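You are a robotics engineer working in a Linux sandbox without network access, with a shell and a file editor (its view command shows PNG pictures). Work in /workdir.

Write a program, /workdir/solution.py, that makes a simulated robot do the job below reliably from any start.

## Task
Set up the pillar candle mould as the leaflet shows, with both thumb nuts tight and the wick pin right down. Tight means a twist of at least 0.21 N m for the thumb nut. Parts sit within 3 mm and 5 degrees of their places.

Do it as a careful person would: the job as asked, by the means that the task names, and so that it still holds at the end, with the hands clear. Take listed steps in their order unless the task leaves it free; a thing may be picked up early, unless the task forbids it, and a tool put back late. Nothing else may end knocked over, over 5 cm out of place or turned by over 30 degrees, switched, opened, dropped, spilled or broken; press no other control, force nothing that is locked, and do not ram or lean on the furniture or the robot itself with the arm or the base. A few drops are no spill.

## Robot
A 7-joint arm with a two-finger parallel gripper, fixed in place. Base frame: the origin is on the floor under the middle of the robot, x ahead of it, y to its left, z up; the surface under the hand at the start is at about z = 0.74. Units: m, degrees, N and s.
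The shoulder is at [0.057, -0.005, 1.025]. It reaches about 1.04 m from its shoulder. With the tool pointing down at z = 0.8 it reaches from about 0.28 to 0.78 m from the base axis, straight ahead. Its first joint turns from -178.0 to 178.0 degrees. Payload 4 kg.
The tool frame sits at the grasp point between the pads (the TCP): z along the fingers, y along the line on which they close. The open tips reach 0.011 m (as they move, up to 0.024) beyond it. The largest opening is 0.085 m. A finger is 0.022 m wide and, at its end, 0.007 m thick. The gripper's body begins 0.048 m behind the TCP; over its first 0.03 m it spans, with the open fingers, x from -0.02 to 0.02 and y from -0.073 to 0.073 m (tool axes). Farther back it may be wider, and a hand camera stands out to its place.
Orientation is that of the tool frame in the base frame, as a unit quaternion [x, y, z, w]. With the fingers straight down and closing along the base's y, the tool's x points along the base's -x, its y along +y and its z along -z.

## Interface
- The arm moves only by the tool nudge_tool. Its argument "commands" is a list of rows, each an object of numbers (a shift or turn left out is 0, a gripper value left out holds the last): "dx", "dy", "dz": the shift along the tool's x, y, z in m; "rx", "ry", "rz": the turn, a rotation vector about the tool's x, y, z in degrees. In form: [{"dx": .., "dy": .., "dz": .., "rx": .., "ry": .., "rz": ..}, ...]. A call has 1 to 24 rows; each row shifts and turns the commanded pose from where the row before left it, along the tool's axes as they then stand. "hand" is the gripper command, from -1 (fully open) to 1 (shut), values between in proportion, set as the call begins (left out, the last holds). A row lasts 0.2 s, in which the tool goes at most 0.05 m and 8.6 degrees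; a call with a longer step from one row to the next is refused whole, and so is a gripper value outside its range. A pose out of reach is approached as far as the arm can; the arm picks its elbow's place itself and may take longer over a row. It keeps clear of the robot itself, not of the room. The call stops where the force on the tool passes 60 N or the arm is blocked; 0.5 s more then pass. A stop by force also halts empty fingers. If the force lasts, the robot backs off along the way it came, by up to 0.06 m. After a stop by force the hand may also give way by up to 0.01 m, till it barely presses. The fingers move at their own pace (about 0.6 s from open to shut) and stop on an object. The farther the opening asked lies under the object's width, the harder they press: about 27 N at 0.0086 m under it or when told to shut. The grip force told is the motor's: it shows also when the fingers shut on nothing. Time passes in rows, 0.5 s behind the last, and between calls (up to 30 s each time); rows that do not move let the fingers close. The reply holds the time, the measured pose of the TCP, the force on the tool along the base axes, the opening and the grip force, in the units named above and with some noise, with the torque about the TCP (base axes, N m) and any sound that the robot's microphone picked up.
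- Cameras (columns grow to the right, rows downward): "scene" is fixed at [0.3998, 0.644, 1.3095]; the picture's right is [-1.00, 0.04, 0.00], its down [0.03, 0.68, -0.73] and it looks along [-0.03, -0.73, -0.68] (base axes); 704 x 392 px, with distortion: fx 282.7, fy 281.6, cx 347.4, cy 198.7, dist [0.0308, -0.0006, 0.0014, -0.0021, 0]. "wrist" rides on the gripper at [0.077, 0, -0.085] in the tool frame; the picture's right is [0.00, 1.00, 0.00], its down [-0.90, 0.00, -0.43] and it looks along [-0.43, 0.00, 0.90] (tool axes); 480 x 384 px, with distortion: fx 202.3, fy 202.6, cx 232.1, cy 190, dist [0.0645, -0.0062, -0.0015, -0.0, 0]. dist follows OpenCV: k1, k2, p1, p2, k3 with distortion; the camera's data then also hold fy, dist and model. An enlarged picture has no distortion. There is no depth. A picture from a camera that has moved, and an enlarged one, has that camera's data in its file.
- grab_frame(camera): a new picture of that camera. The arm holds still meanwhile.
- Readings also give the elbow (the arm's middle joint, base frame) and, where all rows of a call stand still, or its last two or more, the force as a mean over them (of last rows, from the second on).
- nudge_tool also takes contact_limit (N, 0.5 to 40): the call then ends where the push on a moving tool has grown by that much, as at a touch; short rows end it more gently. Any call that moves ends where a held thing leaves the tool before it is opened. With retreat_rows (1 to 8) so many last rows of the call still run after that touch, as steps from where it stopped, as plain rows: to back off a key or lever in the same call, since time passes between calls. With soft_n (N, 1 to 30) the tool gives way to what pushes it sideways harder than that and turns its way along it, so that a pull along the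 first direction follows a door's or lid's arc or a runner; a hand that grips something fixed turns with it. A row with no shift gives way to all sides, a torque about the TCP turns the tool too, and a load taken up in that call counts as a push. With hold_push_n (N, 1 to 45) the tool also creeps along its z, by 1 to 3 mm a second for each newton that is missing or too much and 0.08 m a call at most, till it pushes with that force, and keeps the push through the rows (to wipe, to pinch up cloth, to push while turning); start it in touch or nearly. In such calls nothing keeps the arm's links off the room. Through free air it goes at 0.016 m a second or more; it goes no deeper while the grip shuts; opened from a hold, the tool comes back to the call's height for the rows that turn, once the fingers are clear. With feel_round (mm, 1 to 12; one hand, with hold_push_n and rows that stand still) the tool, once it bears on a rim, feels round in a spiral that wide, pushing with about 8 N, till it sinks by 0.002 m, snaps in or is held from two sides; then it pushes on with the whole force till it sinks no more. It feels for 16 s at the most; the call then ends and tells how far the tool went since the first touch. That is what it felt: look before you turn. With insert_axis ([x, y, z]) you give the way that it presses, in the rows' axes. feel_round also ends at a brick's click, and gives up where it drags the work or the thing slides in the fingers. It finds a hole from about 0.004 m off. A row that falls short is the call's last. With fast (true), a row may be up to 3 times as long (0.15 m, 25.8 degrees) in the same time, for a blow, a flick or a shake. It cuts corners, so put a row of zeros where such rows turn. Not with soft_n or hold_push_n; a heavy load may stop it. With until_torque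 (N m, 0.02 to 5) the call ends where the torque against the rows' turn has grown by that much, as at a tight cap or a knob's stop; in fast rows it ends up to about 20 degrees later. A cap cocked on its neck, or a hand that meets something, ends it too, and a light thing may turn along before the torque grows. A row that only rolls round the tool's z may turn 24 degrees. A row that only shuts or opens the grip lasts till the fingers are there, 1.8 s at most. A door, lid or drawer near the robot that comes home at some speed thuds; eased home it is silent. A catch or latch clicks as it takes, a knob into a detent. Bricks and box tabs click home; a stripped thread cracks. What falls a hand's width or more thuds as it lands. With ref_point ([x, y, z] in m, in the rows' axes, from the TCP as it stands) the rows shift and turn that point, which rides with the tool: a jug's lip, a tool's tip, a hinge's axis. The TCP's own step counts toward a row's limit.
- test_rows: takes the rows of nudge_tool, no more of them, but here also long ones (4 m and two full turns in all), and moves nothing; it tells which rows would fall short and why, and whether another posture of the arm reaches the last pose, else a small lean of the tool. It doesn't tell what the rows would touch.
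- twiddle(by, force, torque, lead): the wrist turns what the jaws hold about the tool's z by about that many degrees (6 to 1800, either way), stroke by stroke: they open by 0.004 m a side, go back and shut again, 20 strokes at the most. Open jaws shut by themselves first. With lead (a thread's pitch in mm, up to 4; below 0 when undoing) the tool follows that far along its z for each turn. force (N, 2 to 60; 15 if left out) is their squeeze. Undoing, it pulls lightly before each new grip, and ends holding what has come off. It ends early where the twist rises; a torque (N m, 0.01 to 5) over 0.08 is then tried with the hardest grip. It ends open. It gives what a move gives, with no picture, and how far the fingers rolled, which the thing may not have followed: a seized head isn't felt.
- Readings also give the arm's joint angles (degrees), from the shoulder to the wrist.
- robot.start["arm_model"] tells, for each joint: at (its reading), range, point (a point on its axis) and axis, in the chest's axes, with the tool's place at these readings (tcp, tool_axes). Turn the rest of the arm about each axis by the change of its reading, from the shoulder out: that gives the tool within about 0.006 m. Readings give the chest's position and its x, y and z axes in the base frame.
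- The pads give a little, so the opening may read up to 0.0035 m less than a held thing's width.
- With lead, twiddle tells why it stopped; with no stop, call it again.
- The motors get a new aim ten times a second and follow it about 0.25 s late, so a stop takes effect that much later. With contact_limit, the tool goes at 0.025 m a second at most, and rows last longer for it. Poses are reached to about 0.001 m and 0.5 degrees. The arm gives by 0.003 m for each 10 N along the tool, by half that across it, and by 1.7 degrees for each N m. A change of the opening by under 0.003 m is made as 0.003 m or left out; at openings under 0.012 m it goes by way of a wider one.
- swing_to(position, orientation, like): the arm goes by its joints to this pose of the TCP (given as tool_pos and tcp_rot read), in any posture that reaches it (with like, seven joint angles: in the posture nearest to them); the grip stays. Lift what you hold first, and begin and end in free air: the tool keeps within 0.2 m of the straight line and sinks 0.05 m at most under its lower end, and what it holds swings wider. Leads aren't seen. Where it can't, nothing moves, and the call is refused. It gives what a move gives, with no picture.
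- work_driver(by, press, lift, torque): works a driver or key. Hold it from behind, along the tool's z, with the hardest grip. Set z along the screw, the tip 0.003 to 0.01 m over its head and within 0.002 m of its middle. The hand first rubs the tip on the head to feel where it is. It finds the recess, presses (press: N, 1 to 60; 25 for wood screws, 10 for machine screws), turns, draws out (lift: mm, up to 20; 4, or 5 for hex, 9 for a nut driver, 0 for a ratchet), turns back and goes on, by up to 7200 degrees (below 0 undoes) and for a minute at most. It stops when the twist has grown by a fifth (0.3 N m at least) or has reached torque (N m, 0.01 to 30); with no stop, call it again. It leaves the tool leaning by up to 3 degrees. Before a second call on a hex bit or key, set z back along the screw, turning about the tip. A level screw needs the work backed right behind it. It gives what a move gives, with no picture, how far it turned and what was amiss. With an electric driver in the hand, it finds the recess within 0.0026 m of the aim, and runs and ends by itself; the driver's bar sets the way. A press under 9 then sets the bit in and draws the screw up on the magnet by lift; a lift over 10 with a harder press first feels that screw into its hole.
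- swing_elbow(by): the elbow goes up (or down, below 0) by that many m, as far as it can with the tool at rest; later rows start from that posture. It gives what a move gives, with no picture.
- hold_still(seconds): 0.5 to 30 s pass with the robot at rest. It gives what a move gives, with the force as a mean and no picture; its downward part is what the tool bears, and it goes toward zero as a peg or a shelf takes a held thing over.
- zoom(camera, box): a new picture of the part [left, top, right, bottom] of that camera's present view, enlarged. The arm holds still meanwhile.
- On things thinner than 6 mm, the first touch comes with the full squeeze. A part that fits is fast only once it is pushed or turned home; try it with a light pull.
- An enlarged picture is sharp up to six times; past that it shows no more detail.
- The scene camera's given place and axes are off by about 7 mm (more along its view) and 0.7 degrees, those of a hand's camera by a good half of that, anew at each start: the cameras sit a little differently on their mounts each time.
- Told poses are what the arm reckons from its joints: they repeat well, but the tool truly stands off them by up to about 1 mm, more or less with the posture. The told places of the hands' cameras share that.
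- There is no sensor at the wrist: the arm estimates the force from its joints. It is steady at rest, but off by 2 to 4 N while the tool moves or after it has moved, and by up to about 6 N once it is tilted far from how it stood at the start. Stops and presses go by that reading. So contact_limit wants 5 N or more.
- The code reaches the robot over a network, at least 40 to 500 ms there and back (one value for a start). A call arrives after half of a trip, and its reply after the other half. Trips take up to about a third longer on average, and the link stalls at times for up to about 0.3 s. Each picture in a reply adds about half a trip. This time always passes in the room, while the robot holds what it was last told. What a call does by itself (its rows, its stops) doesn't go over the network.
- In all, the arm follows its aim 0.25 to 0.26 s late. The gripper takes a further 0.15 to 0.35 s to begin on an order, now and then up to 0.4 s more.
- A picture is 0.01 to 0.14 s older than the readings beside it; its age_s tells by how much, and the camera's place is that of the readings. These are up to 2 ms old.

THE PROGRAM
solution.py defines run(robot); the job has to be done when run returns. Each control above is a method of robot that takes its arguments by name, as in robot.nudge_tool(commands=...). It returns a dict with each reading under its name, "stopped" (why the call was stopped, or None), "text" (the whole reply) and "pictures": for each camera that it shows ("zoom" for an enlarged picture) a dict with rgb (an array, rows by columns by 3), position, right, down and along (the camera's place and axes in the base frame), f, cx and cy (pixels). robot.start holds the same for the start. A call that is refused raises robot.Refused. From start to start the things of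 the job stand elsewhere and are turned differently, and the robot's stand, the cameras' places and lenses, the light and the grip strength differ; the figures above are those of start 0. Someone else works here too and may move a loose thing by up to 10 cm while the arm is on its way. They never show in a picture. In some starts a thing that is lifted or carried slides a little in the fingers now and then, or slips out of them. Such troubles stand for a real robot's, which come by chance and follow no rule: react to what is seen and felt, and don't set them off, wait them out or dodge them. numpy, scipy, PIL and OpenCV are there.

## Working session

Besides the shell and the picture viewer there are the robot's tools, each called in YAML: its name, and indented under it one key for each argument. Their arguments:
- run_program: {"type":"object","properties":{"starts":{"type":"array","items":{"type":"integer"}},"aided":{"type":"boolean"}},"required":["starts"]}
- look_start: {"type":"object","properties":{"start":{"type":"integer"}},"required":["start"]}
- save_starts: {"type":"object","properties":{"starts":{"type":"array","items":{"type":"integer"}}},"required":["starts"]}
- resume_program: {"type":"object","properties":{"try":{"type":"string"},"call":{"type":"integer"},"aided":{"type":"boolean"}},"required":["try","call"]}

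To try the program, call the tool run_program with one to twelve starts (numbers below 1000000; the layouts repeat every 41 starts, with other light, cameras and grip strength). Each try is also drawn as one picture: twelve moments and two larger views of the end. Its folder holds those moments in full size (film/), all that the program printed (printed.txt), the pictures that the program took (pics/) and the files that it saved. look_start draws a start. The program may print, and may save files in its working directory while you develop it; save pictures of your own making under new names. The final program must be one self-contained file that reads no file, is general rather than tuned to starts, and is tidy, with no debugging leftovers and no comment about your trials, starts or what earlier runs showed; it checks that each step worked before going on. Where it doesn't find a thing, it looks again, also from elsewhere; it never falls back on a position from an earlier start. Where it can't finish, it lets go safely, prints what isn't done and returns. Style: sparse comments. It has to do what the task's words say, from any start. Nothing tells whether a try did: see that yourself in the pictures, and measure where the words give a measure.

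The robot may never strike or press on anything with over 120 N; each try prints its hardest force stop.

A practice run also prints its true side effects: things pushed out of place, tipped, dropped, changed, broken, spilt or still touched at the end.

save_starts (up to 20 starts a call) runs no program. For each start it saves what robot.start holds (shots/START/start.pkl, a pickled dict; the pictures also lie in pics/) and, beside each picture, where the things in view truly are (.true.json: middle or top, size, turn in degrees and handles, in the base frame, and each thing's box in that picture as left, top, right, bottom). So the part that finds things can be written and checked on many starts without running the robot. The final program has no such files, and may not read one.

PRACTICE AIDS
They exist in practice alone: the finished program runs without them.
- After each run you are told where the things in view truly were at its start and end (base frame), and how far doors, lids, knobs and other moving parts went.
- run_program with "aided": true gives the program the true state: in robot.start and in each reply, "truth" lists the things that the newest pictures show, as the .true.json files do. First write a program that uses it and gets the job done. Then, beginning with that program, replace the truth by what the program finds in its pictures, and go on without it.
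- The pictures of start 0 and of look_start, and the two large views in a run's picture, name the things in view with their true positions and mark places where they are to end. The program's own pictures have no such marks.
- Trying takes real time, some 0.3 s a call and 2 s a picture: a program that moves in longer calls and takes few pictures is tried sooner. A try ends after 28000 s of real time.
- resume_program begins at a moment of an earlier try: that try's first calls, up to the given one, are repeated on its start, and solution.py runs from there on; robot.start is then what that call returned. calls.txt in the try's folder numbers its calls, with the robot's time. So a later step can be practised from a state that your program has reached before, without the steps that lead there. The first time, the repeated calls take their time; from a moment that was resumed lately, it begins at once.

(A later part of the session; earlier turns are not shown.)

View /workdir/dev/v.png

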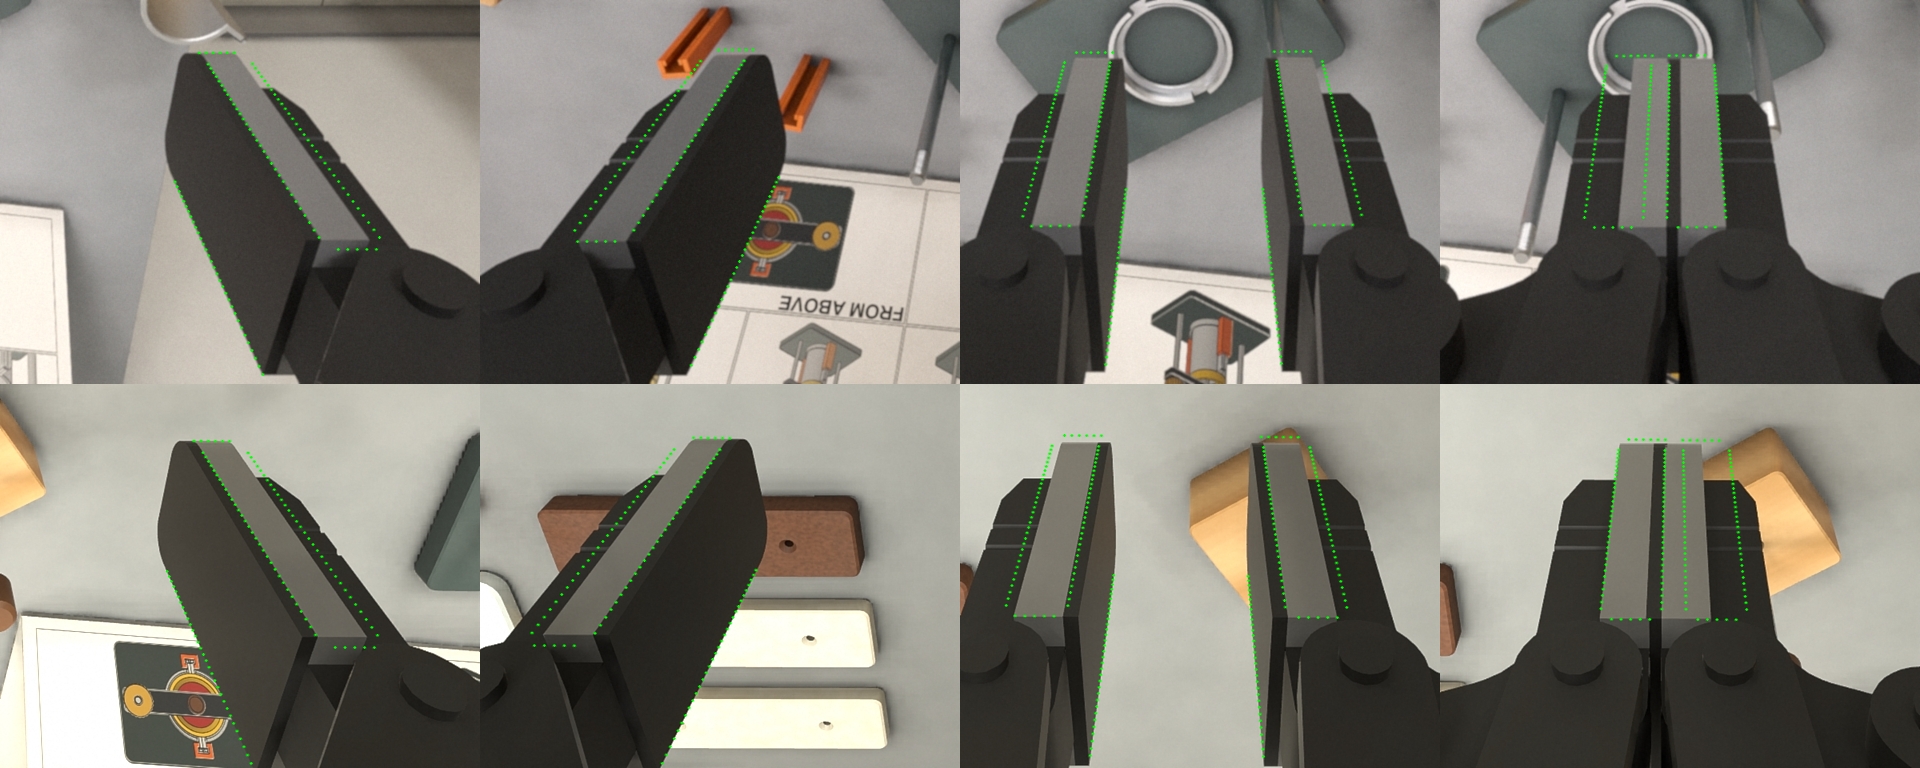

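```bash
cd /workdir && ls && cat build.sh && cat src/10_geom.py src/20_parts.py src/30_vision.py
```

```text
__pycache__
bak
build.sh
dev
pics
runs
shots
solution.py
src
start0
#!/bin/bash
# build.sh final | build.sh [extra.py] | build.sh resume RUNDIR CALL [extra.py]
cd /workdir
if [ "$1" = final ]; then cat src/*.py | grep -v '#DEV' > solution.py
elif [ "$1" = resume ]; then (cat src/[1-3]*.py dev/hooks.py src/[4-9]*.py $4; echo; echo "STATE=($3,'$(base64 -w0 $2/state$(printf %03d $3).pkl)')"; cat dev/wrap.py) > solution.py
else cat src/[1-3]*.py dev/hooks.py src/[4-9]*.py $1 dev/wrap.py > solution.py; fi
python3 -m py_compile solution.py
"""Assembles the pillar candle mould: plug, halves, clips, collar, bridge, thumb nuts, wick pin.

Parts are found by fitting their edges to pictures of the wrist camera. Poses are 4x4 matrices in the base
frame; lengths are in m and angles in degrees, except in the part drawings, which are in mm.
"""
import copy
import functools
import itertools

import cv2
import numpy as np
from scipy.ndimage import gaussian_filter1d
from scipy.spatial import cKDTree
from scipy.spatial.transform import Rotation

MM = 0.001
TABLE = 0.74
SHOULDER = np.array([0.06, 0.0, 1.025])
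UPPER_ARM, FOREARM, WRIST_TO_TCP = 0.4208, 0.3143, 0.309
FULL_OPENING = 0.085
OUT_OF_REACH = 'out of reach'


def shift(x=0.0, y=0.0, z=0.0):
    T = np.eye(4)
    T[:3, 3] = x, y, z
    return T


def turn(axis, angle):
    T = np.eye(4)
    T[:3, :3] = Rotation.from_euler(axis, angle, degrees=True).as_matrix()
    return T


def twists(deltas):
    """Poses from rows of (shift, rotation vector in radians)."""
    deltas = np.atleast_2d(deltas)
    T = np.tile(np.eye(4), (len(deltas), 1, 1))
    T[:, :3, :3] = Rotation.from_rotvec(deltas[:, 3:]).as_matrix()
    T[:, :3, 3] = deltas[:, :3]
    return T


def untwist(T):
    return np.r_[T[:3, 3], Rotation.from_matrix(T[:3, :3]).as_rotvec()]


def inv(T):
    return np.linalg.inv(T)


def apply(T, points):
    return points @ T[:3, :3].T + T[:3, 3]


def norm(v):
    return np.linalg.norm(v, axis=-1)


def wrap(angle):
    return (angle + 180) % 360 - 180


def heading(T):
    return np.degrees(np.arctan2(T[1, 0], T[0, 0]))


def lean(T):
    return np.degrees(np.arccos(min(1.0, abs(T[2, 2]))))


def angle_between(A, B):
    return np.degrees(Rotation.from_matrix(A[:3, :3].T @ B[:3, :3]).magnitude())


def apart(A, B):
    return norm(A[:2, 3] - B[:2, 3])


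def azimuth(point):
    return np.degrees(np.arctan2(point[1] - SHOULDER[1], point[0] - SHOULDER[0]))


def raised(T, by):
    return shift(z=by) @ T


def hand_down(point, yaw):
    """Tool pose with the fingers straight down and the camera's side towards yaw."""
    return shift(*point) @ turn('z', yaw) @ turn('x', 180)


def roll(tool):
    """How far the camera's side is turned from pointing away from the robot: about the last joint's angle."""
    upright = Rotation.align_vectors([[0, 0, -1]], [tool[:3, 2]])[0].apply(tool[:3, 0])
    return wrap(np.degrees(np.arctan2(upright[1], upright[0])) - azimuth(wrist(tool)))


def wrist(tool):
    return tool[:3, 3] - WRIST_TO_TCP * tool[:3, 2]


def stretch(tool):
    return norm(wrist(tool) - SHOULDER)


def bend(tool):
    """The turn from the forearm's direction to the tool's with the elbow on top, as a rotation vector in degrees."""
    arm = wrist(tool) - SHOULDER
    length = norm(arm)
    drop = np.arccos(np.clip((length ** 2 + FOREARM ** 2 - UPPER_ARM ** 2) / (2 * length * FOREARM), -1, 1))
    pitch = np.arctan2(arm[2], norm(arm[:2])) - drop
    forearm = np.r_[np.cos(pitch) * arm[:2] / norm(arm[:2]), np.sin(pitch)]
    return Rotation.align_vectors([tool[:3, 2]], [forearm])[0].as_rotvec(degrees=True)


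def tip_reach(opening):
    """How far the fingertips stand beyond the TCP at an opening."""
    return np.sqrt(0.05715 ** 2 - (opening / 2 - 0.005) ** 2) - 0.0321


class Shape:
    """A drawing of a part: edges to look for, and solids that hide things or are in the way."""

    def __init__(self, name, spacing=1.5, colour=None, levels=(), period=360):
        self.name, self.spacing, self.colour, self.period = name, spacing, colour, period
        self.levels = [z * MM for z in levels]
        self.points, self.tangents, self.face = (np.zeros((0, 3)) for _ in range(3))
        self.barrels, self.rims, self.boxes, self.tubes = [], [], [], []

    def add(self, points, tangents):
        self.points = np.vstack([self.points, points * MM])
        self.tangents = np.vstack([self.tangents, tangents])

    def spread(self, length):
        count = max(2, int(round(length / self.spacing)))
        return (np.arange(count) + 0.5) / count

    def line(self, a, b):
        a, b = np.array(a, float), np.array(b, float)
        parts = self.spread(norm(b - a))
        self.add(a + np.outer(parts, b - a), np.tile((b - a) / norm(b - a), (len(parts), 1)))

    def arc(self, radius, z, x=0, span=(0, 360)):
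        first, last = np.radians(span)
        a = first + (last - first) * self.spread(max(radius, 5) * (last - first))
        self.add(np.c_[x + radius * np.cos(a), radius * np.sin(a), z + 0 * a], np.c_[-np.sin(a), np.cos(a), 0 * a])

    def barrel(self, radius, low, high, x=0):
        """An upright cylinder whose outline is an edge."""
        self.barrels.append((radius * MM, (low + (high - low) * self.spread(high - low)) * MM, x * MM))

    def rim(self, radius, z, slopes):
        """A blunt round edge that shows only in outline; slopes are the elevations of its two faces' normals."""
        self.rims.append((radius * MM, z * MM, np.radians(slopes), 2 * np.pi * self.spread(2 * np.pi * radius)))

    def box(self, xs, ys, zs):
        limits = np.array([xs, ys, zs]) * MM
        self.boxes.append((limits.mean(1), abs(limits[:, 1] - limits[:, 0]) / 2))

    def tube(self, inner, outer, low, high, x=0, half=False):
        self.tubes.append((inner * MM, outer * MM, low * MM, high * MM, x * MM, half))

    def paint(self, points):
        self.face = np.vstack([self.face, np.array(points) * MM])

    def paint_ring(self, radius, z, span=(0, 360)):
        self.paint([(radius * np.cos(a), radius * np.sin(a), z) for a in np.radians(np.linspace(*span, 17)[1:])])

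    def edges(self, eye):
        points, tangents = [self.points], [self.tangents]
        for radius, heights, x in self.barrels:
            away = np.hypot(eye[0] - x, eye[1])
            for side in (-1, 1) if away > 1.5 * radius else ():
                a = np.arctan2(eye[1], eye[0] - x) + side * np.arccos(radius / away)
                points.append(np.c_[0 * heights + x + radius * np.cos(a), 0 * heights + radius * np.sin(a), heights])
                tangents.append(np.tile([0.0, 0, 1], (len(heights), 1)))
        for radius, z, slopes, a in self.rims:
            outward = eye[0] * np.cos(a) + eye[1] * np.sin(a) - radius
            a = a[np.not_equal(*(outward * np.cos(s) + (eye[2] - z) * np.sin(s) > 0 for s in slopes))]
            points.append(np.c_[radius * np.cos(a), radius * np.sin(a), z + 0 * a])
            tangents.append(np.c_[-np.sin(a), np.cos(a), 0 * a])
        return np.vstack(points), np.vstack(tangents)

    def distance(self, P):
        """Signed distance from the solids."""
        def outside(*excess):
            return np.sqrt(sum(np.maximum(e, 0) ** 2 for e in excess)) + np.minimum(np.maximum.reduce(excess), 0)
        x, y, z = P[..., 0], P[..., 1], P[..., 2]
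        nearest = np.full(x.shape, np.inf)
        for middle, half in self.boxes:
            nearest = np.minimum(nearest, outside(*(abs(c - m) - h for c, m, h in zip((x, y, z), middle, half))))
        for inner, outer, low, high, x0, half in self.tubes:
            r = np.hypot(x - x0, y)
            excess = [np.maximum(r - outer, inner - r if inner else -1), np.maximum(z - high, low - z)]
            nearest = np.minimum(nearest, outside(*excess, *([x0 - x] if half else [])))
        return nearest

    def skin(self):
        """Points spread over the solids' surfaces, for clearance checks."""
        if not hasattr(self, 'cloud'):
            def steps(low, high):
                return np.linspace(low, high, int((high - low) / 0.006) + 2)
            cloud = []
            for middle, half in self.boxes:
                grid = np.array(list(itertools.product(*(steps(-h, h) for h in half))))
                cloud += list(middle + grid[(abs(grid) > half - 1e-6).any(1)])
            for inner, outer, low, high, x0, half in self.tubes:
                angles = steps(-np.pi * outer, np.pi * outer) / outer / (2 if half else 1)
                rings = [(outer, z) for z in steps(low, high)] + [(inner, low), (inner, high)]
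                cloud += [(x0 + r * np.cos(a), r * np.sin(a), z) for r, z in rings for a in angles]
            self.cloud = np.array(cloud)
        return self.cloud


def draw_foot():
    s = Shape('foot', 2.0, colour=(-0.13, -0.02, 0.15), levels=(15.4, 26), period=180)
    for k in (-1, 1):
        s.line((k * 79.8, -45, 15.4), (k * 79.8, 45, 15.4))
        s.line((-70, k * 54.9, 15.4), (70, k * 54.9, 15.4))
        for radius in (30.1, 32.5):
            s.arc(radius, 26, span=(k * 90 + 11, k * 90 + 169))
        s.arc(3, 140, x=k * 60)
        s.barrel(3.95, 70, 136, x=k * 60)
        s.tube(0, 4, 16, 139, x=k * 60)
    s.box((-79.5, 79.5), (-54.5, 54.5), (0, 15.4))
    s.tube(29.5, 32.5, 16, 25.8)
    s.paint([(x, y, 15.4) for x in (-65, -45, 45, 65) for y in (-40, -20, 20, 40)])
    return s


def draw_plug():
    s = Shape('plug', colour=(1.15, -0.1, 0.45), levels=(19.75, 22), period=0)
    s.arc(7.4, 22)
    s.rim(22.25, 22, (36, 90))
    s.rim(23.9, 19.75, (0, 36))
    s.rim(23.9, 0.8, (-90, 0))
    s.barrel(23.9, 3, 19)
    s.tube(0, 23.8, 0.8, 19.75)
    s.tube(0, 22.25, 0, 21.8)
    s.paint_ring(15, 22)
    return s


def draw_half():
    """The origin is on the mould's axis; the wall bulges towards x."""
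    s = Shape('half', colour=(0, 0, 0.25), levels=(79.8,))
    for outer, inner, z in ((27.45, 25.2, 79.8), (27.8, 24.5, 0)):
        s.arc(outer, z, span=(-82, 82))
        s.arc(inner, z, span=(-88, 88))
    for k in (-1, 1):
        s.spacing = 1.0
        s.line((0.25, k * 26, 79.8), (0.25, k * 37.5, 79.8))
        s.line((2.8, k * 28, 79.8), (2.8, k * 37.5, 79.8))
        for x in (1.2, 3.75):
            s.line((x, k * 39.1, 79.8), (x, k * 40.9, 79.8))
        s.line((1.3, k * 41, 79.8), (3.6, k * 41, 79.8))
        s.spacing = 1.5
        s.line((0.25, k * 25, 0), (0.25, k * 41.5, 0))
        s.line((2.8, k * 28.5, 0), (2.8, k * 37.5, 0))
        s.spacing = 2.5
        for x, y in ((0.25, 24.5), (0.25, 42.05), (5.1, 42.05), (5.1, 37.85)):
            s.line((x, k * y, 3), (x, k * y, 73))
        s.box((0.25, 2.8), (k * 26, k * 41), (0, 79.8))
        s.box((0.25, 5.1), (k * 37.85, k * 42.05), (0, 75))
    s.tube(24.5, 27.6, 0, 78, half=True)
    s.tube(25.2, 27.45, 70, 79.8, half=True)
    s.paint_ring(26.3, 79.8, span=(-80, 80))
    return s


def draw_clip():
    """The slot opens towards -y."""
    s = Shape('clip', 1.0, colour=(0.7, -0.7, 0.4), levels=(59.7,))
    for z in (0.3, 59.7):
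        s.line((-8.4, 6.2, z), (8.4, 6.2, z))
        s.line((-5.3, 2.7, z), (5.3, 2.7, z))
        for k in (-1, 1):
            s.line((k * 8.9, -5.7, z), (k * 8.9, 5.7, z))
            s.line((k * 8.4, -6.2, z), (k * 4.2, -6.2, z))
            s.line((k * 5.75, 2.3, z), (k * 5.75, -2.5, z))
            s.line((k * 3.75, -5.8, z), (k * 3.75, -3.2, z))
    s.spacing = 2.5
    s.box((-8.9, 8.9), (2.7, 6.2), (0.3, 59.7))
    for k in (-1, 1):
        for x, y in ((8.8, 6.1), (8.8, -6.1), (3.8, -6.1)):
            s.line((k * x, y, 2), (k * x, y, 58))
        s.box((k * 5.75, k * 8.9), (-6.2, 6.2), (0.3, 59.7))
        s.box((k * 3.75, k * 8.9), (-6.2, -2.9), (0.3, 59.7))
        s.paint([(k * 7.3, y, 59.7) for y in (-4, -1, 2, 4.5)] + [(k * x, 4.5, 59.7) for x in (1.5, 4.5)])
    return s


def draw_collar():
    s = Shape('collar', colour=(0.2, -1.2, 0.55), levels=(21,), period=0)
    s.arc(28.5, 21)
    s.arc(24.9, 21)
    s.arc(28.5, 6)
    s.barrel(28.5, 7, 20)
    s.tube(24.9, 28.5, 6, 21)
    s.tube(21.5, 24.5, 0, 7)
    s.paint_ring(26.7, 21)
    return s


def draw_bridge():
    s = Shape('bridge', colour=(0, 0.02, 0.2), levels=(11.5, 22), period=180)
    s.arc(8, 21.8)
    s.arc(4.5, 21.8)
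    for k in (-1, 1):
        s.arc(5.6, 11.7, x=k * 60)
        for z in (0.5, 11.5):
            s.line((k * 74.8, -7, z), (k * 74.8, 7, z))
            s.line((-70, k * 11, z), (70, k * 11, z))
        s.paint([(k * x, y, 11.5) for x in (18, 28, 38, 48) for y in (-5, 5)])
    s.box((-74.5, 74.5), (-11, 11), (0.5, 11.5))
    s.tube(0, 8, 11, 21.8)
    return s


def draw_nut():
    s = Shape('nut', 1.0, colour=(0.22, -0.95, 0.75), levels=(17,), period=0)
    s.arc(14.5, 17)
    s.arc(4.3, 17)
    s.tube(4.3, 14.5, 5, 17)
    s.tube(4.3, 9, 0, 5)
    s.paint_ring(9.5, 17)
    return s


def draw_pin():
    """The origin is at the tip."""
    s = Shape('pin', 1.0, colour=(0.38, -0.3, 0.25), levels=(126.3, 128.5), period=0)
    s.arc(7, 128.5)
    s.arc(9, 126.3)
    s.arc(9, 110.3)
    s.barrel(9, 112, 125)
    s.spacing = 2.0
    s.barrel(1.95, 3, 106)
    s.tube(0, 9, 110.3, 126.3)
    s.tube(0, 7, 108.5, 128.3)
    s.tube(0, 2, 0, 108.5)
    s.paint_ring(4, 128.5)
    return s


def draw_block():
    s = Shape('block', 2.0, colour=(0.24, -0.35, 0.22), levels=(39.5,), period=90)
    for k in (-1, 1):
        s.line((k * 29.8, -25, 39.5), (k * 29.8, 25, 39.5))
        s.line((-25, k * 29.8, 39.5), (25, k * 29.8, 39.5))
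    s.arc(3, 39.5)
    s.box((-29.5, 29.5), (-29.5, 29.5), (0, 39.5))
    s.paint_ring(18, 39.5)
    return s


def draw_leaflet():
    """The origin is in the middle of the lower edge."""
    s = Shape('leaflet')
    s.box((0, 2), (-220, 220), (0, 305))
    return s


def draw_hand(opening):
    return gripper_shape(round(opening, 3))


@functools.lru_cache(maxsize=None)
def gripper_shape(opening):
    """The gripper, in the tool's axes."""
    s = Shape('hand')
    gap, tip = opening / 2 / MM, tip_reach(opening) / MM
    for k in (-1, 1):
        s.box((-11, 11), (k * gap, k * (gap + 8)), (tip - 20, tip))
        s.box((-11, 11), (k * gap, k * (gap + 13)), (tip - 38, tip - 20))
        s.box((-14, 14), (k * gap, k * (gap + 27)), (tip - 55, tip - 38))
        s.box((-19.5, 19.5), (k * min(gap + 3, 12), k * (gap + 27)), (-48, tip - 47))
    s.box((-20, 20), (-73, 73), (-78, -48))
    s.tube(0, 40, -125, -72)
    s.tube(0, 48, -320, -125)
    return s


def draw_fittings():
    s = Shape('fittings')
    s.box((60, 105), (-17, 17), (-125, -76))
    s.box((35, 90), (-10, 10), (-130, -103))
    s.box((35, 92), (-47, 47), (-165, -126))
    s.box((-64, -35), (-22, 22), (-138, -88))
    return s


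FOOT, PLUG, HALF, CLIP, COLLAR = draw_foot(), draw_plug(), draw_half(), draw_clip(), draw_collar()
BRIDGE, NUT, PIN, BLOCK = draw_bridge(), draw_nut(), draw_pin(), draw_block()
LEAFLET, FITTINGS = draw_leaflet(), draw_fittings()


class View:
    """A picture with its camera; mount corrects the camera's told place (shift and turn in its own axes)."""
< truncated lines 420-424 >
...'], np.array([picture['cx'], picture['cy']])
        u, _, vt = np.linalg.svd(np.array([picture['right'], picture['down'], picture['along']]).T)
        self.told = shift(*picture['position'])
        self.told[:3, :3] = u @ vt
        self.tool, self.hand = tool, draw_hand(opening)
        self.fields = {}
        self.mount(mount)

    def mount(self, correction):
        camera = self.told @ twists(correction)[0]
        self.eye, self.axes = camera[:3, 3], camera[:3, :3]

    def project(self, P):
        d = (P - self.eye) @ self.axes
        return self.focal * d[..., :2] / np.maximum(d[..., 2:], 1e-3) + self.centre

    def shows(self, pixels, border=3):
        return ((pixels > border) & (pixels < self.size - 1 - border)).all(-1)

    def pixel_size(self, point):
        return max((point - self.eye) @ self.axes[:, 2], 0.02) / self.focal

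    def field(self, scale):
        """Edge directions as doubled-angle vectors of length up to 1, in the picture shrunk by scale."""
        if scale not in self.fields:
            image = cv2.resize(self.image, None, fx=1 / scale, fy=1 / scale, interpolation=cv2.INTER_AREA)
            self.fields[scale] = edge_field(image)
        return self.fields[scale]

    def chroma(self):
        """Logarithms of red and blue over green, with the colour cast taken off."""
        logs = np.log(cv2.GaussianBlur(self.image, (0, 0), 0.8) + 6)
        chroma = logs[..., [0, 2]] - logs[..., 1:2]
        grey = chroma[(norm(chroma) < 0.12) & (logs[..., 1] > 4.2)]
        return chroma - (np.median(grey, 0) if len(grey) > 2000 else 0)


def sample(image, pixels):
    flat = pixels.reshape(-1, pixels.shape[-2], 2).astype(np.float32)
    values = cv2.remap(image, flat, None, cv2.INTER_LINEAR, borderMode=cv2.BORDER_CONSTANT)
    return values.reshape(pixels.shape[:-1] + image.shape[2:])


def edge_field(image):
    smooth = cv2.GaussianBlur(image, (0, 0), 0.7)
    gx, gy = (cv2.Sobel(smooth, cv2.CV_32F, *order) / 8 for order in ((1, 0), (0, 1)))
    power = (gx * gx + gy * gy).mean(-1)
    field = np.stack([(gx * gx - gy * gy).mean(-1), 2 * (gx * gy).mean(-1)], -1)
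    return cv2.GaussianBlur(field / (power + 12)[..., None], (0, 0), 0.7)


def doubled_normals(directions):
    x, y = directions[..., 0], directions[..., 1]
    return np.stack([y * y - x * x, -2 * x * y], -1) / (x * x + y * y + 1e-18)[..., None]


def likeness(chroma, shape):
    return np.exp(-(norm(chroma - np.float32(shape.colour[:2])) / shape.colour[2]) ** 4)


def visible_edges(shape, pose, view, others=()):
    """The edge points and tangents, in the part's axes, that nothing known hides; foreshortened edges are thinned."""
    eye = apply(inv(pose), view.eye)
    points, tangents = shape.edges(eye)
    rays = (eye - points) / norm(eye - points)[:, None]
    broadside = norm(np.cross(rays, tangents))
    keep = view.shows(view.project(apply(pose, points))) & (broadside > 0.2 + 0.65 * (np.arange(len(points)) * 0.618 % 1))
    depths = np.r_[1.2:12:1.2, 12:60:2, 60:300:3] * MM
    margins = 0.35 * np.gradient(depths)
    for solid, place, margin in [(shape, pose, -0.3 * MM), (view.hand, view.tool, MM)] + [(s, T, margins) for s, T in others]:
        along = points[keep, None] + rays[keep, None] * np.minimum(depths, norm(eye - points[keep])[:, None])[..., None]
        keep[keep] = (solid.distance(apply(inv(place) @ pose, along)) > margin).all(1)
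    return points[keep], tangents[keep]


def nearest_edges(view, points, tangents, reach):
    """For projected edge points: where the picture has an edge within reach pixels, its normal, and if it has."""
    pixels = view.project(points)
    along = view.project(points + 1e-4 * tangents) - pixels
    along /= norm(along)[:, None] + 1e-12
    normals = along[:, ::-1] * [-1, 1]
    offsets = np.arange(-reach - 3, reach + 3.1, 0.5)
    line = pixels[:, None] + normals[:, None] * offsets[:, None]
    profiles = [sample(view.image, line + side * along[:, None]) for side in (-1.5, 0, 1.5)]
    slope = 2 * norm(gaussian_filter1d(sum(profiles) / 3, 1.6, axis=1, order=1))
    sideways = gaussian_filter1d(norm(profiles[2] - profiles[0]) / 3, 1.6, axis=1)
    peak = (slope >= np.roll(slope, 1, 1)) & (slope > np.roll(slope, -1, 1)) & (slope > 3) & (slope > 1.8 * sideways)
    merit = np.sqrt(slope) * np.exp(-(offsets / reach) ** 2) * (peak & (abs(offsets) <= reach) & view.shows(line, 2))
    best, rows = np.clip(merit.argmax(1), 1, len(offsets) - 2), np.arange(len(points))
    a, b, c = (slope[rows, best + k] for k in (-1, 0, 1))
    found = offsets[best] + 0.5 * np.clip(0.5 * (a - c) / (a - 2 * b + c - 1e-9), -1, 1)
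    return pixels + normals * found[:, None], normals, merit.max(1) > 0


def descend(residuals, x, sigma, softness):
    """Robust Gauss-Newton steps; sigma is how far each unknown is expected to lie from zero."""
    free = np.flatnonzero(sigma)
    for _ in range(3):
        r = residuals(x)
        J = np.stack([(residuals(x + 1e-3 * sigma * (np.arange(len(x)) == i)) - r) / 1e-3 for i in free], 1)
        weights = 0.3 / (1 + (r / softness) ** 2)
        step = np.linalg.solve(J.T @ (J * weights[:, None]) + np.eye(len(free)), J.T @ (weights * r) + x[free] / sigma[free])
        x = x.copy()
        x[free] -= step * sigma[free]
    return x


class Fit:
    """Fits a part to views. span is how far it may lie from the guess: mm along and degrees about the axes of pivot."""

    def __init__(self, shape, guess, views, span, others=(), pivot=None):
        self.shape, self.guess, self.views, self.others = shape, guess, views, others
        self.pivot = guess if pivot is None else pivot
        self.span = np.r_[np.array(span[:3]) * MM, np.radians(span[3:])]
        self.quality, self.count, self.pose = 0.0, 0, guess
        edges = self.edges(guess)
        if sum(len(points) for _, points, _ in edges) >= 20:
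            scale, starts = self.search(edges)
            self.quality, self.count, self.pose = max((self.refine(x, scale) for x in starts), key=lambda r: r[0])

    def poses(self, deltas):
        return self.pivot @ twists(deltas) @ inv(self.pivot) @ self.guess

    def edges(self, pose):
        edges = [(view, *visible_edges(self.shape, pose, view, self.others)) for view in self.views]
        return [entry for entry in edges if len(entry[1])]

    def search(self, edges):
        local = apply(inv(self.pivot) @ self.guess, np.vstack([points for _, points, _ in edges]))
        levers = np.r_[1, 1, 1, [np.sqrt((np.delete(local, i, 1) ** 2).sum(1).mean()) for i in range(3)]]
        pixel = np.median([view.pixel_size(apply(self.guess, points.mean(0))) for view, points, _ in edges])
        for scale in (1, 1.5, 2, 3, 4, 6, 8, 12):
            counts = np.round(self.span * levers / (1.8 * pixel * scale)).astype(int)
            if np.prod(2 * counts + 1) <= 5000:
                break
        grid = np.array(list(itertools.product(*(np.linspace(-s, s, 2 * n + 1) if n else [0] for s, n in zip(self.span, counts)))))
        poses, scores = self.poses(grid), 0
        stride = 1 + len(local) // 250
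        for view, points, tangents in edges:
            both = np.stack([points[::stride], points[::stride] + 1e-4 * tangents[::stride]])
            pixels, ahead = view.project(both[:, None] @ poses[:, :3, :3].transpose(0, 2, 1) + poses[:, None, :3, 3])
            found = sample(view.field(scale), (pixels + 0.5) / scale - 0.5)
            scores = scores + (found * doubled_normals(ahead - pixels)).sum((1, 2))
        starts = []
        for _ in range(3):
            starts.append(grid[scores.argmax()])
            scores[norm((grid - starts[-1]) * levers) < 3.2 * pixel * scale] = -np.inf
            if not np.isfinite(scores).any():
                break
        if self.shape is HALF and self.span[5] > 0.03:
            # One edge of a thin flange is easily taken for the other.
            starts += [starts[0] + [0, 0, 0, 0, 0, a] for a in (-0.06, 0.06)]
        return scale, starts

    def refine(self, x, scale):
        for index, reach in enumerate((2 * scale + 2, scale + 2, 3, 2.5)):
            pose = self.poses(x)[0]
            if index % 2 == 0:
                edges = self.edges(pose)
            if not edges:
                return 0.0, 0, self.guess
            seen = [nearest_edges(view, apply(pose, points), tangents @ pose[:3, :3].T, reach)
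                    for view, points, tangents in edges]

            def residuals(delta):
                T = self.poses(delta)[0]
                return np.concatenate([((view.project(apply(T, points)) - at) * normals).sum(1)[ok]
                                       for (view, points, _), (at, normals, ok) in zip(edges, seen)])
            x = descend(residuals, x, self.span / 2, max(0.6, reach / 4))
        count = sum(len(points) for _, points, _ in edges)
        return np.exp(-(residuals(x) / 1.5) ** 2).sum() / max(count, 20), count, self.poses(x)[0]


def calibrate(foot, views, mount):
    """Finds the camera's correction from views of the foot; returns it, the foot's pose and the share of edges met."""
    sigma = np.r_[[5 * MM] * 3, [0.008] * 3, 0.01, 0.01, 0, 0, 0, 0.05]
    x = np.r_[mount, np.zeros(6)]

    def place(values):
        for view in views:
            view.mount(values[:6])
        return foot @ twists(values[6:])[0]
    alone = [Fit(FOOT, place(x), [view], (10, 10, 0, 0, 0, 3)).pose for view in views]
    for reach in (2.5, 2.5, 4, 3, 2.5):
        poses = alone or [place(x)] * len(views)
        edges = [visible_edges(FOOT, T, view) for T, view in zip(poses, views)]
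        seen = [nearest_edges(view, apply(T, points), tangents @ T[:3, :3].T, reach)
                for T, view, (points, tangents) in zip(poses, views, edges)]

        def residuals(values):
            T = place(values)
            return np.concatenate([((view.project(apply(T, points)) - at) * normals).sum(1)[ok]
                                   for view, (points, _), (at, normals, ok) in zip(views, edges, seen)])
        for softness in (20, 4, 1) if alone else (0.7,):
            x = descend(residuals, x, sigma, softness)
        alone = None
    quality = np.exp(-(residuals(x) / 1.5) ** 2).sum() / sum(len(points) for points, _ in edges)
    return x[:6], place(x), quality


class Plan:
    """Views merged into plans of the table at the heights of the parts' tops."""

    STEP = 1.25 * MM

    def __init__(self, views, low, high):
        self.views, self.low, self.layers = views, np.array(low), {}
        xs, ys = (np.arange(a, b, self.STEP) for a, b in zip(low, high))
        self.grid = np.stack(np.meshgrid(xs, ys), -1)
        self.chromas = [view.chroma() for view in views]

    def layer(self, z):
        if z not in self.layers:
            points = np.dstack([self.grid, np.full(self.grid.shape[:2], TABLE + z)])
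            field, count, chromas = np.zeros(self.grid.shape, np.float32), np.zeros(self.grid.shape[:2], np.float32), []
            for view, chroma in zip(self.views, self.chromas):
                coarse = view.shows(view.project(points[::8, ::8]), -20)
                if not coarse.any():
                    continue
                window = tuple(slice(8 * max(i.min() - 1, 0), 8 * i.max() + 9) for i in np.nonzero(coarse))
                pixels = view.project(points[window])
                inside = cv2.erode(view.shows(pixels, 1).astype(np.float32), np.ones((7, 7)))
                field[window] += edge_field(sample(cv2.GaussianBlur(view.image, (0, 0), 0.6), pixels)) * inside[..., None]
                count[window] += inside
                chromas.append((window, inside, sample(chroma, pixels)))
            self.layers[z] = field / (count + 0.3)[..., None], count, chromas
        return self.layers[z]

    def stamp(self, points, values, radius):
        """A template with the values at the points."""
        image = np.zeros((2 * radius + 1, 2 * radius + 1) + values.shape[1:], np.float32)
        cells = np.round(points[:, :2] / self.STEP).astype(int) + radius
        np.add.at(image, (cells[:, 1], cells[:, 0]), values)
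        return image

    def leaflet(self):
        """The leaflet's pose; its lower edge is the longest step from the table up to white."""
        points = np.dstack([self.grid, np.full(self.grid.shape[:2], TABLE)])[:, self.grid[0, :, 0] > 0.55]
        step, count = 0, 0.1
        for view in self.views:
            grey = np.log(cv2.GaussianBlur(view.image, (0, 0), 2).mean(-1) + 6)
            near, far = (view.project(points + [x, 0, 0]) for x in (-0.005, 0.005))
            inside = view.shows(near) & view.shows(far)
            step, count = step + np.clip(sample(grey, far) - sample(grey, near), -0.25, 0.25) * inside, count + inside
        line = np.outer(np.arange(-0.21, 0.21, self.STEP), [0, 1, 0])
        scores = {yaw: cv2.filter2D(np.float32(step / count), -1, self.stamp(apply(turn('z', yaw), line), np.ones(len(line)), 170),
                                    borderType=cv2.BORDER_CONSTANT) for yaw in range(-30, 31)}
        yaw = max(scores, key=lambda a: scores[a].max())
        return shift(*points.reshape(-1, 3)[scores[yaw].argmax()]) @ turn('z', yaw) @ turn('y', 30)

    def candidates(self, shape, number, height=0.0):
        """The likeliest upright poses of a part, best first."""
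        points, tangents = shape.edges(np.array([0, 0, 1.0]))
        radius = int(norm(points[:, :2]).max() / self.STEP) + 2
        groups = [(z + height, (abs(tangents[:, 2]) < 0.1) & (abs(points[:, 2] - z) < 0.4 * MM)) for z in shape.levels]
        total = sum(chosen.sum() for _, chosen in groups)
        _, count, chromas = self.layer(groups[0][0])
        tint = np.zeros_like(count)
        for window, inside, chroma in chromas:
            tint[window] += likeness(chroma, shape) * inside
        tint /= np.maximum(count, 1)
        best, yaws = np.full(count.shape, -1.0, np.float32), np.zeros(count.shape, np.float32)
        for yaw in np.arange(0, max(shape.period, 1), min(20, 200 / radius)):
            R = turn('z', yaw)
            score = 0
            for z, chosen in groups:
                template = self.stamp(apply(R, points[chosen]), doubled_normals(apply(R, tangents[chosen])), radius)
                for channel in range(2):
                    score += cv2.filter2D(self.layer(z)[0][..., channel], -1, template[..., channel]) / total
            template = self.stamp(apply(R, shape.face), np.ones(len(shape.face)) / len(shape.face), radius)
            score = score * (0.1 + cv2.filter2D(tint, -1, template))
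            yaws[score > best] = yaw
            best = np.maximum(best, score)
        poses = []
        for _ in range(number):
            cell = np.unravel_index(best.argmax(), best.shape)
            poses.append((best[cell], shift(*self.grid[cell], TABLE + height) @ turn('z', yaws[cell])))
            best[norm(self.grid - self.grid[cell]) < 0.018] = -1
        return poses
```

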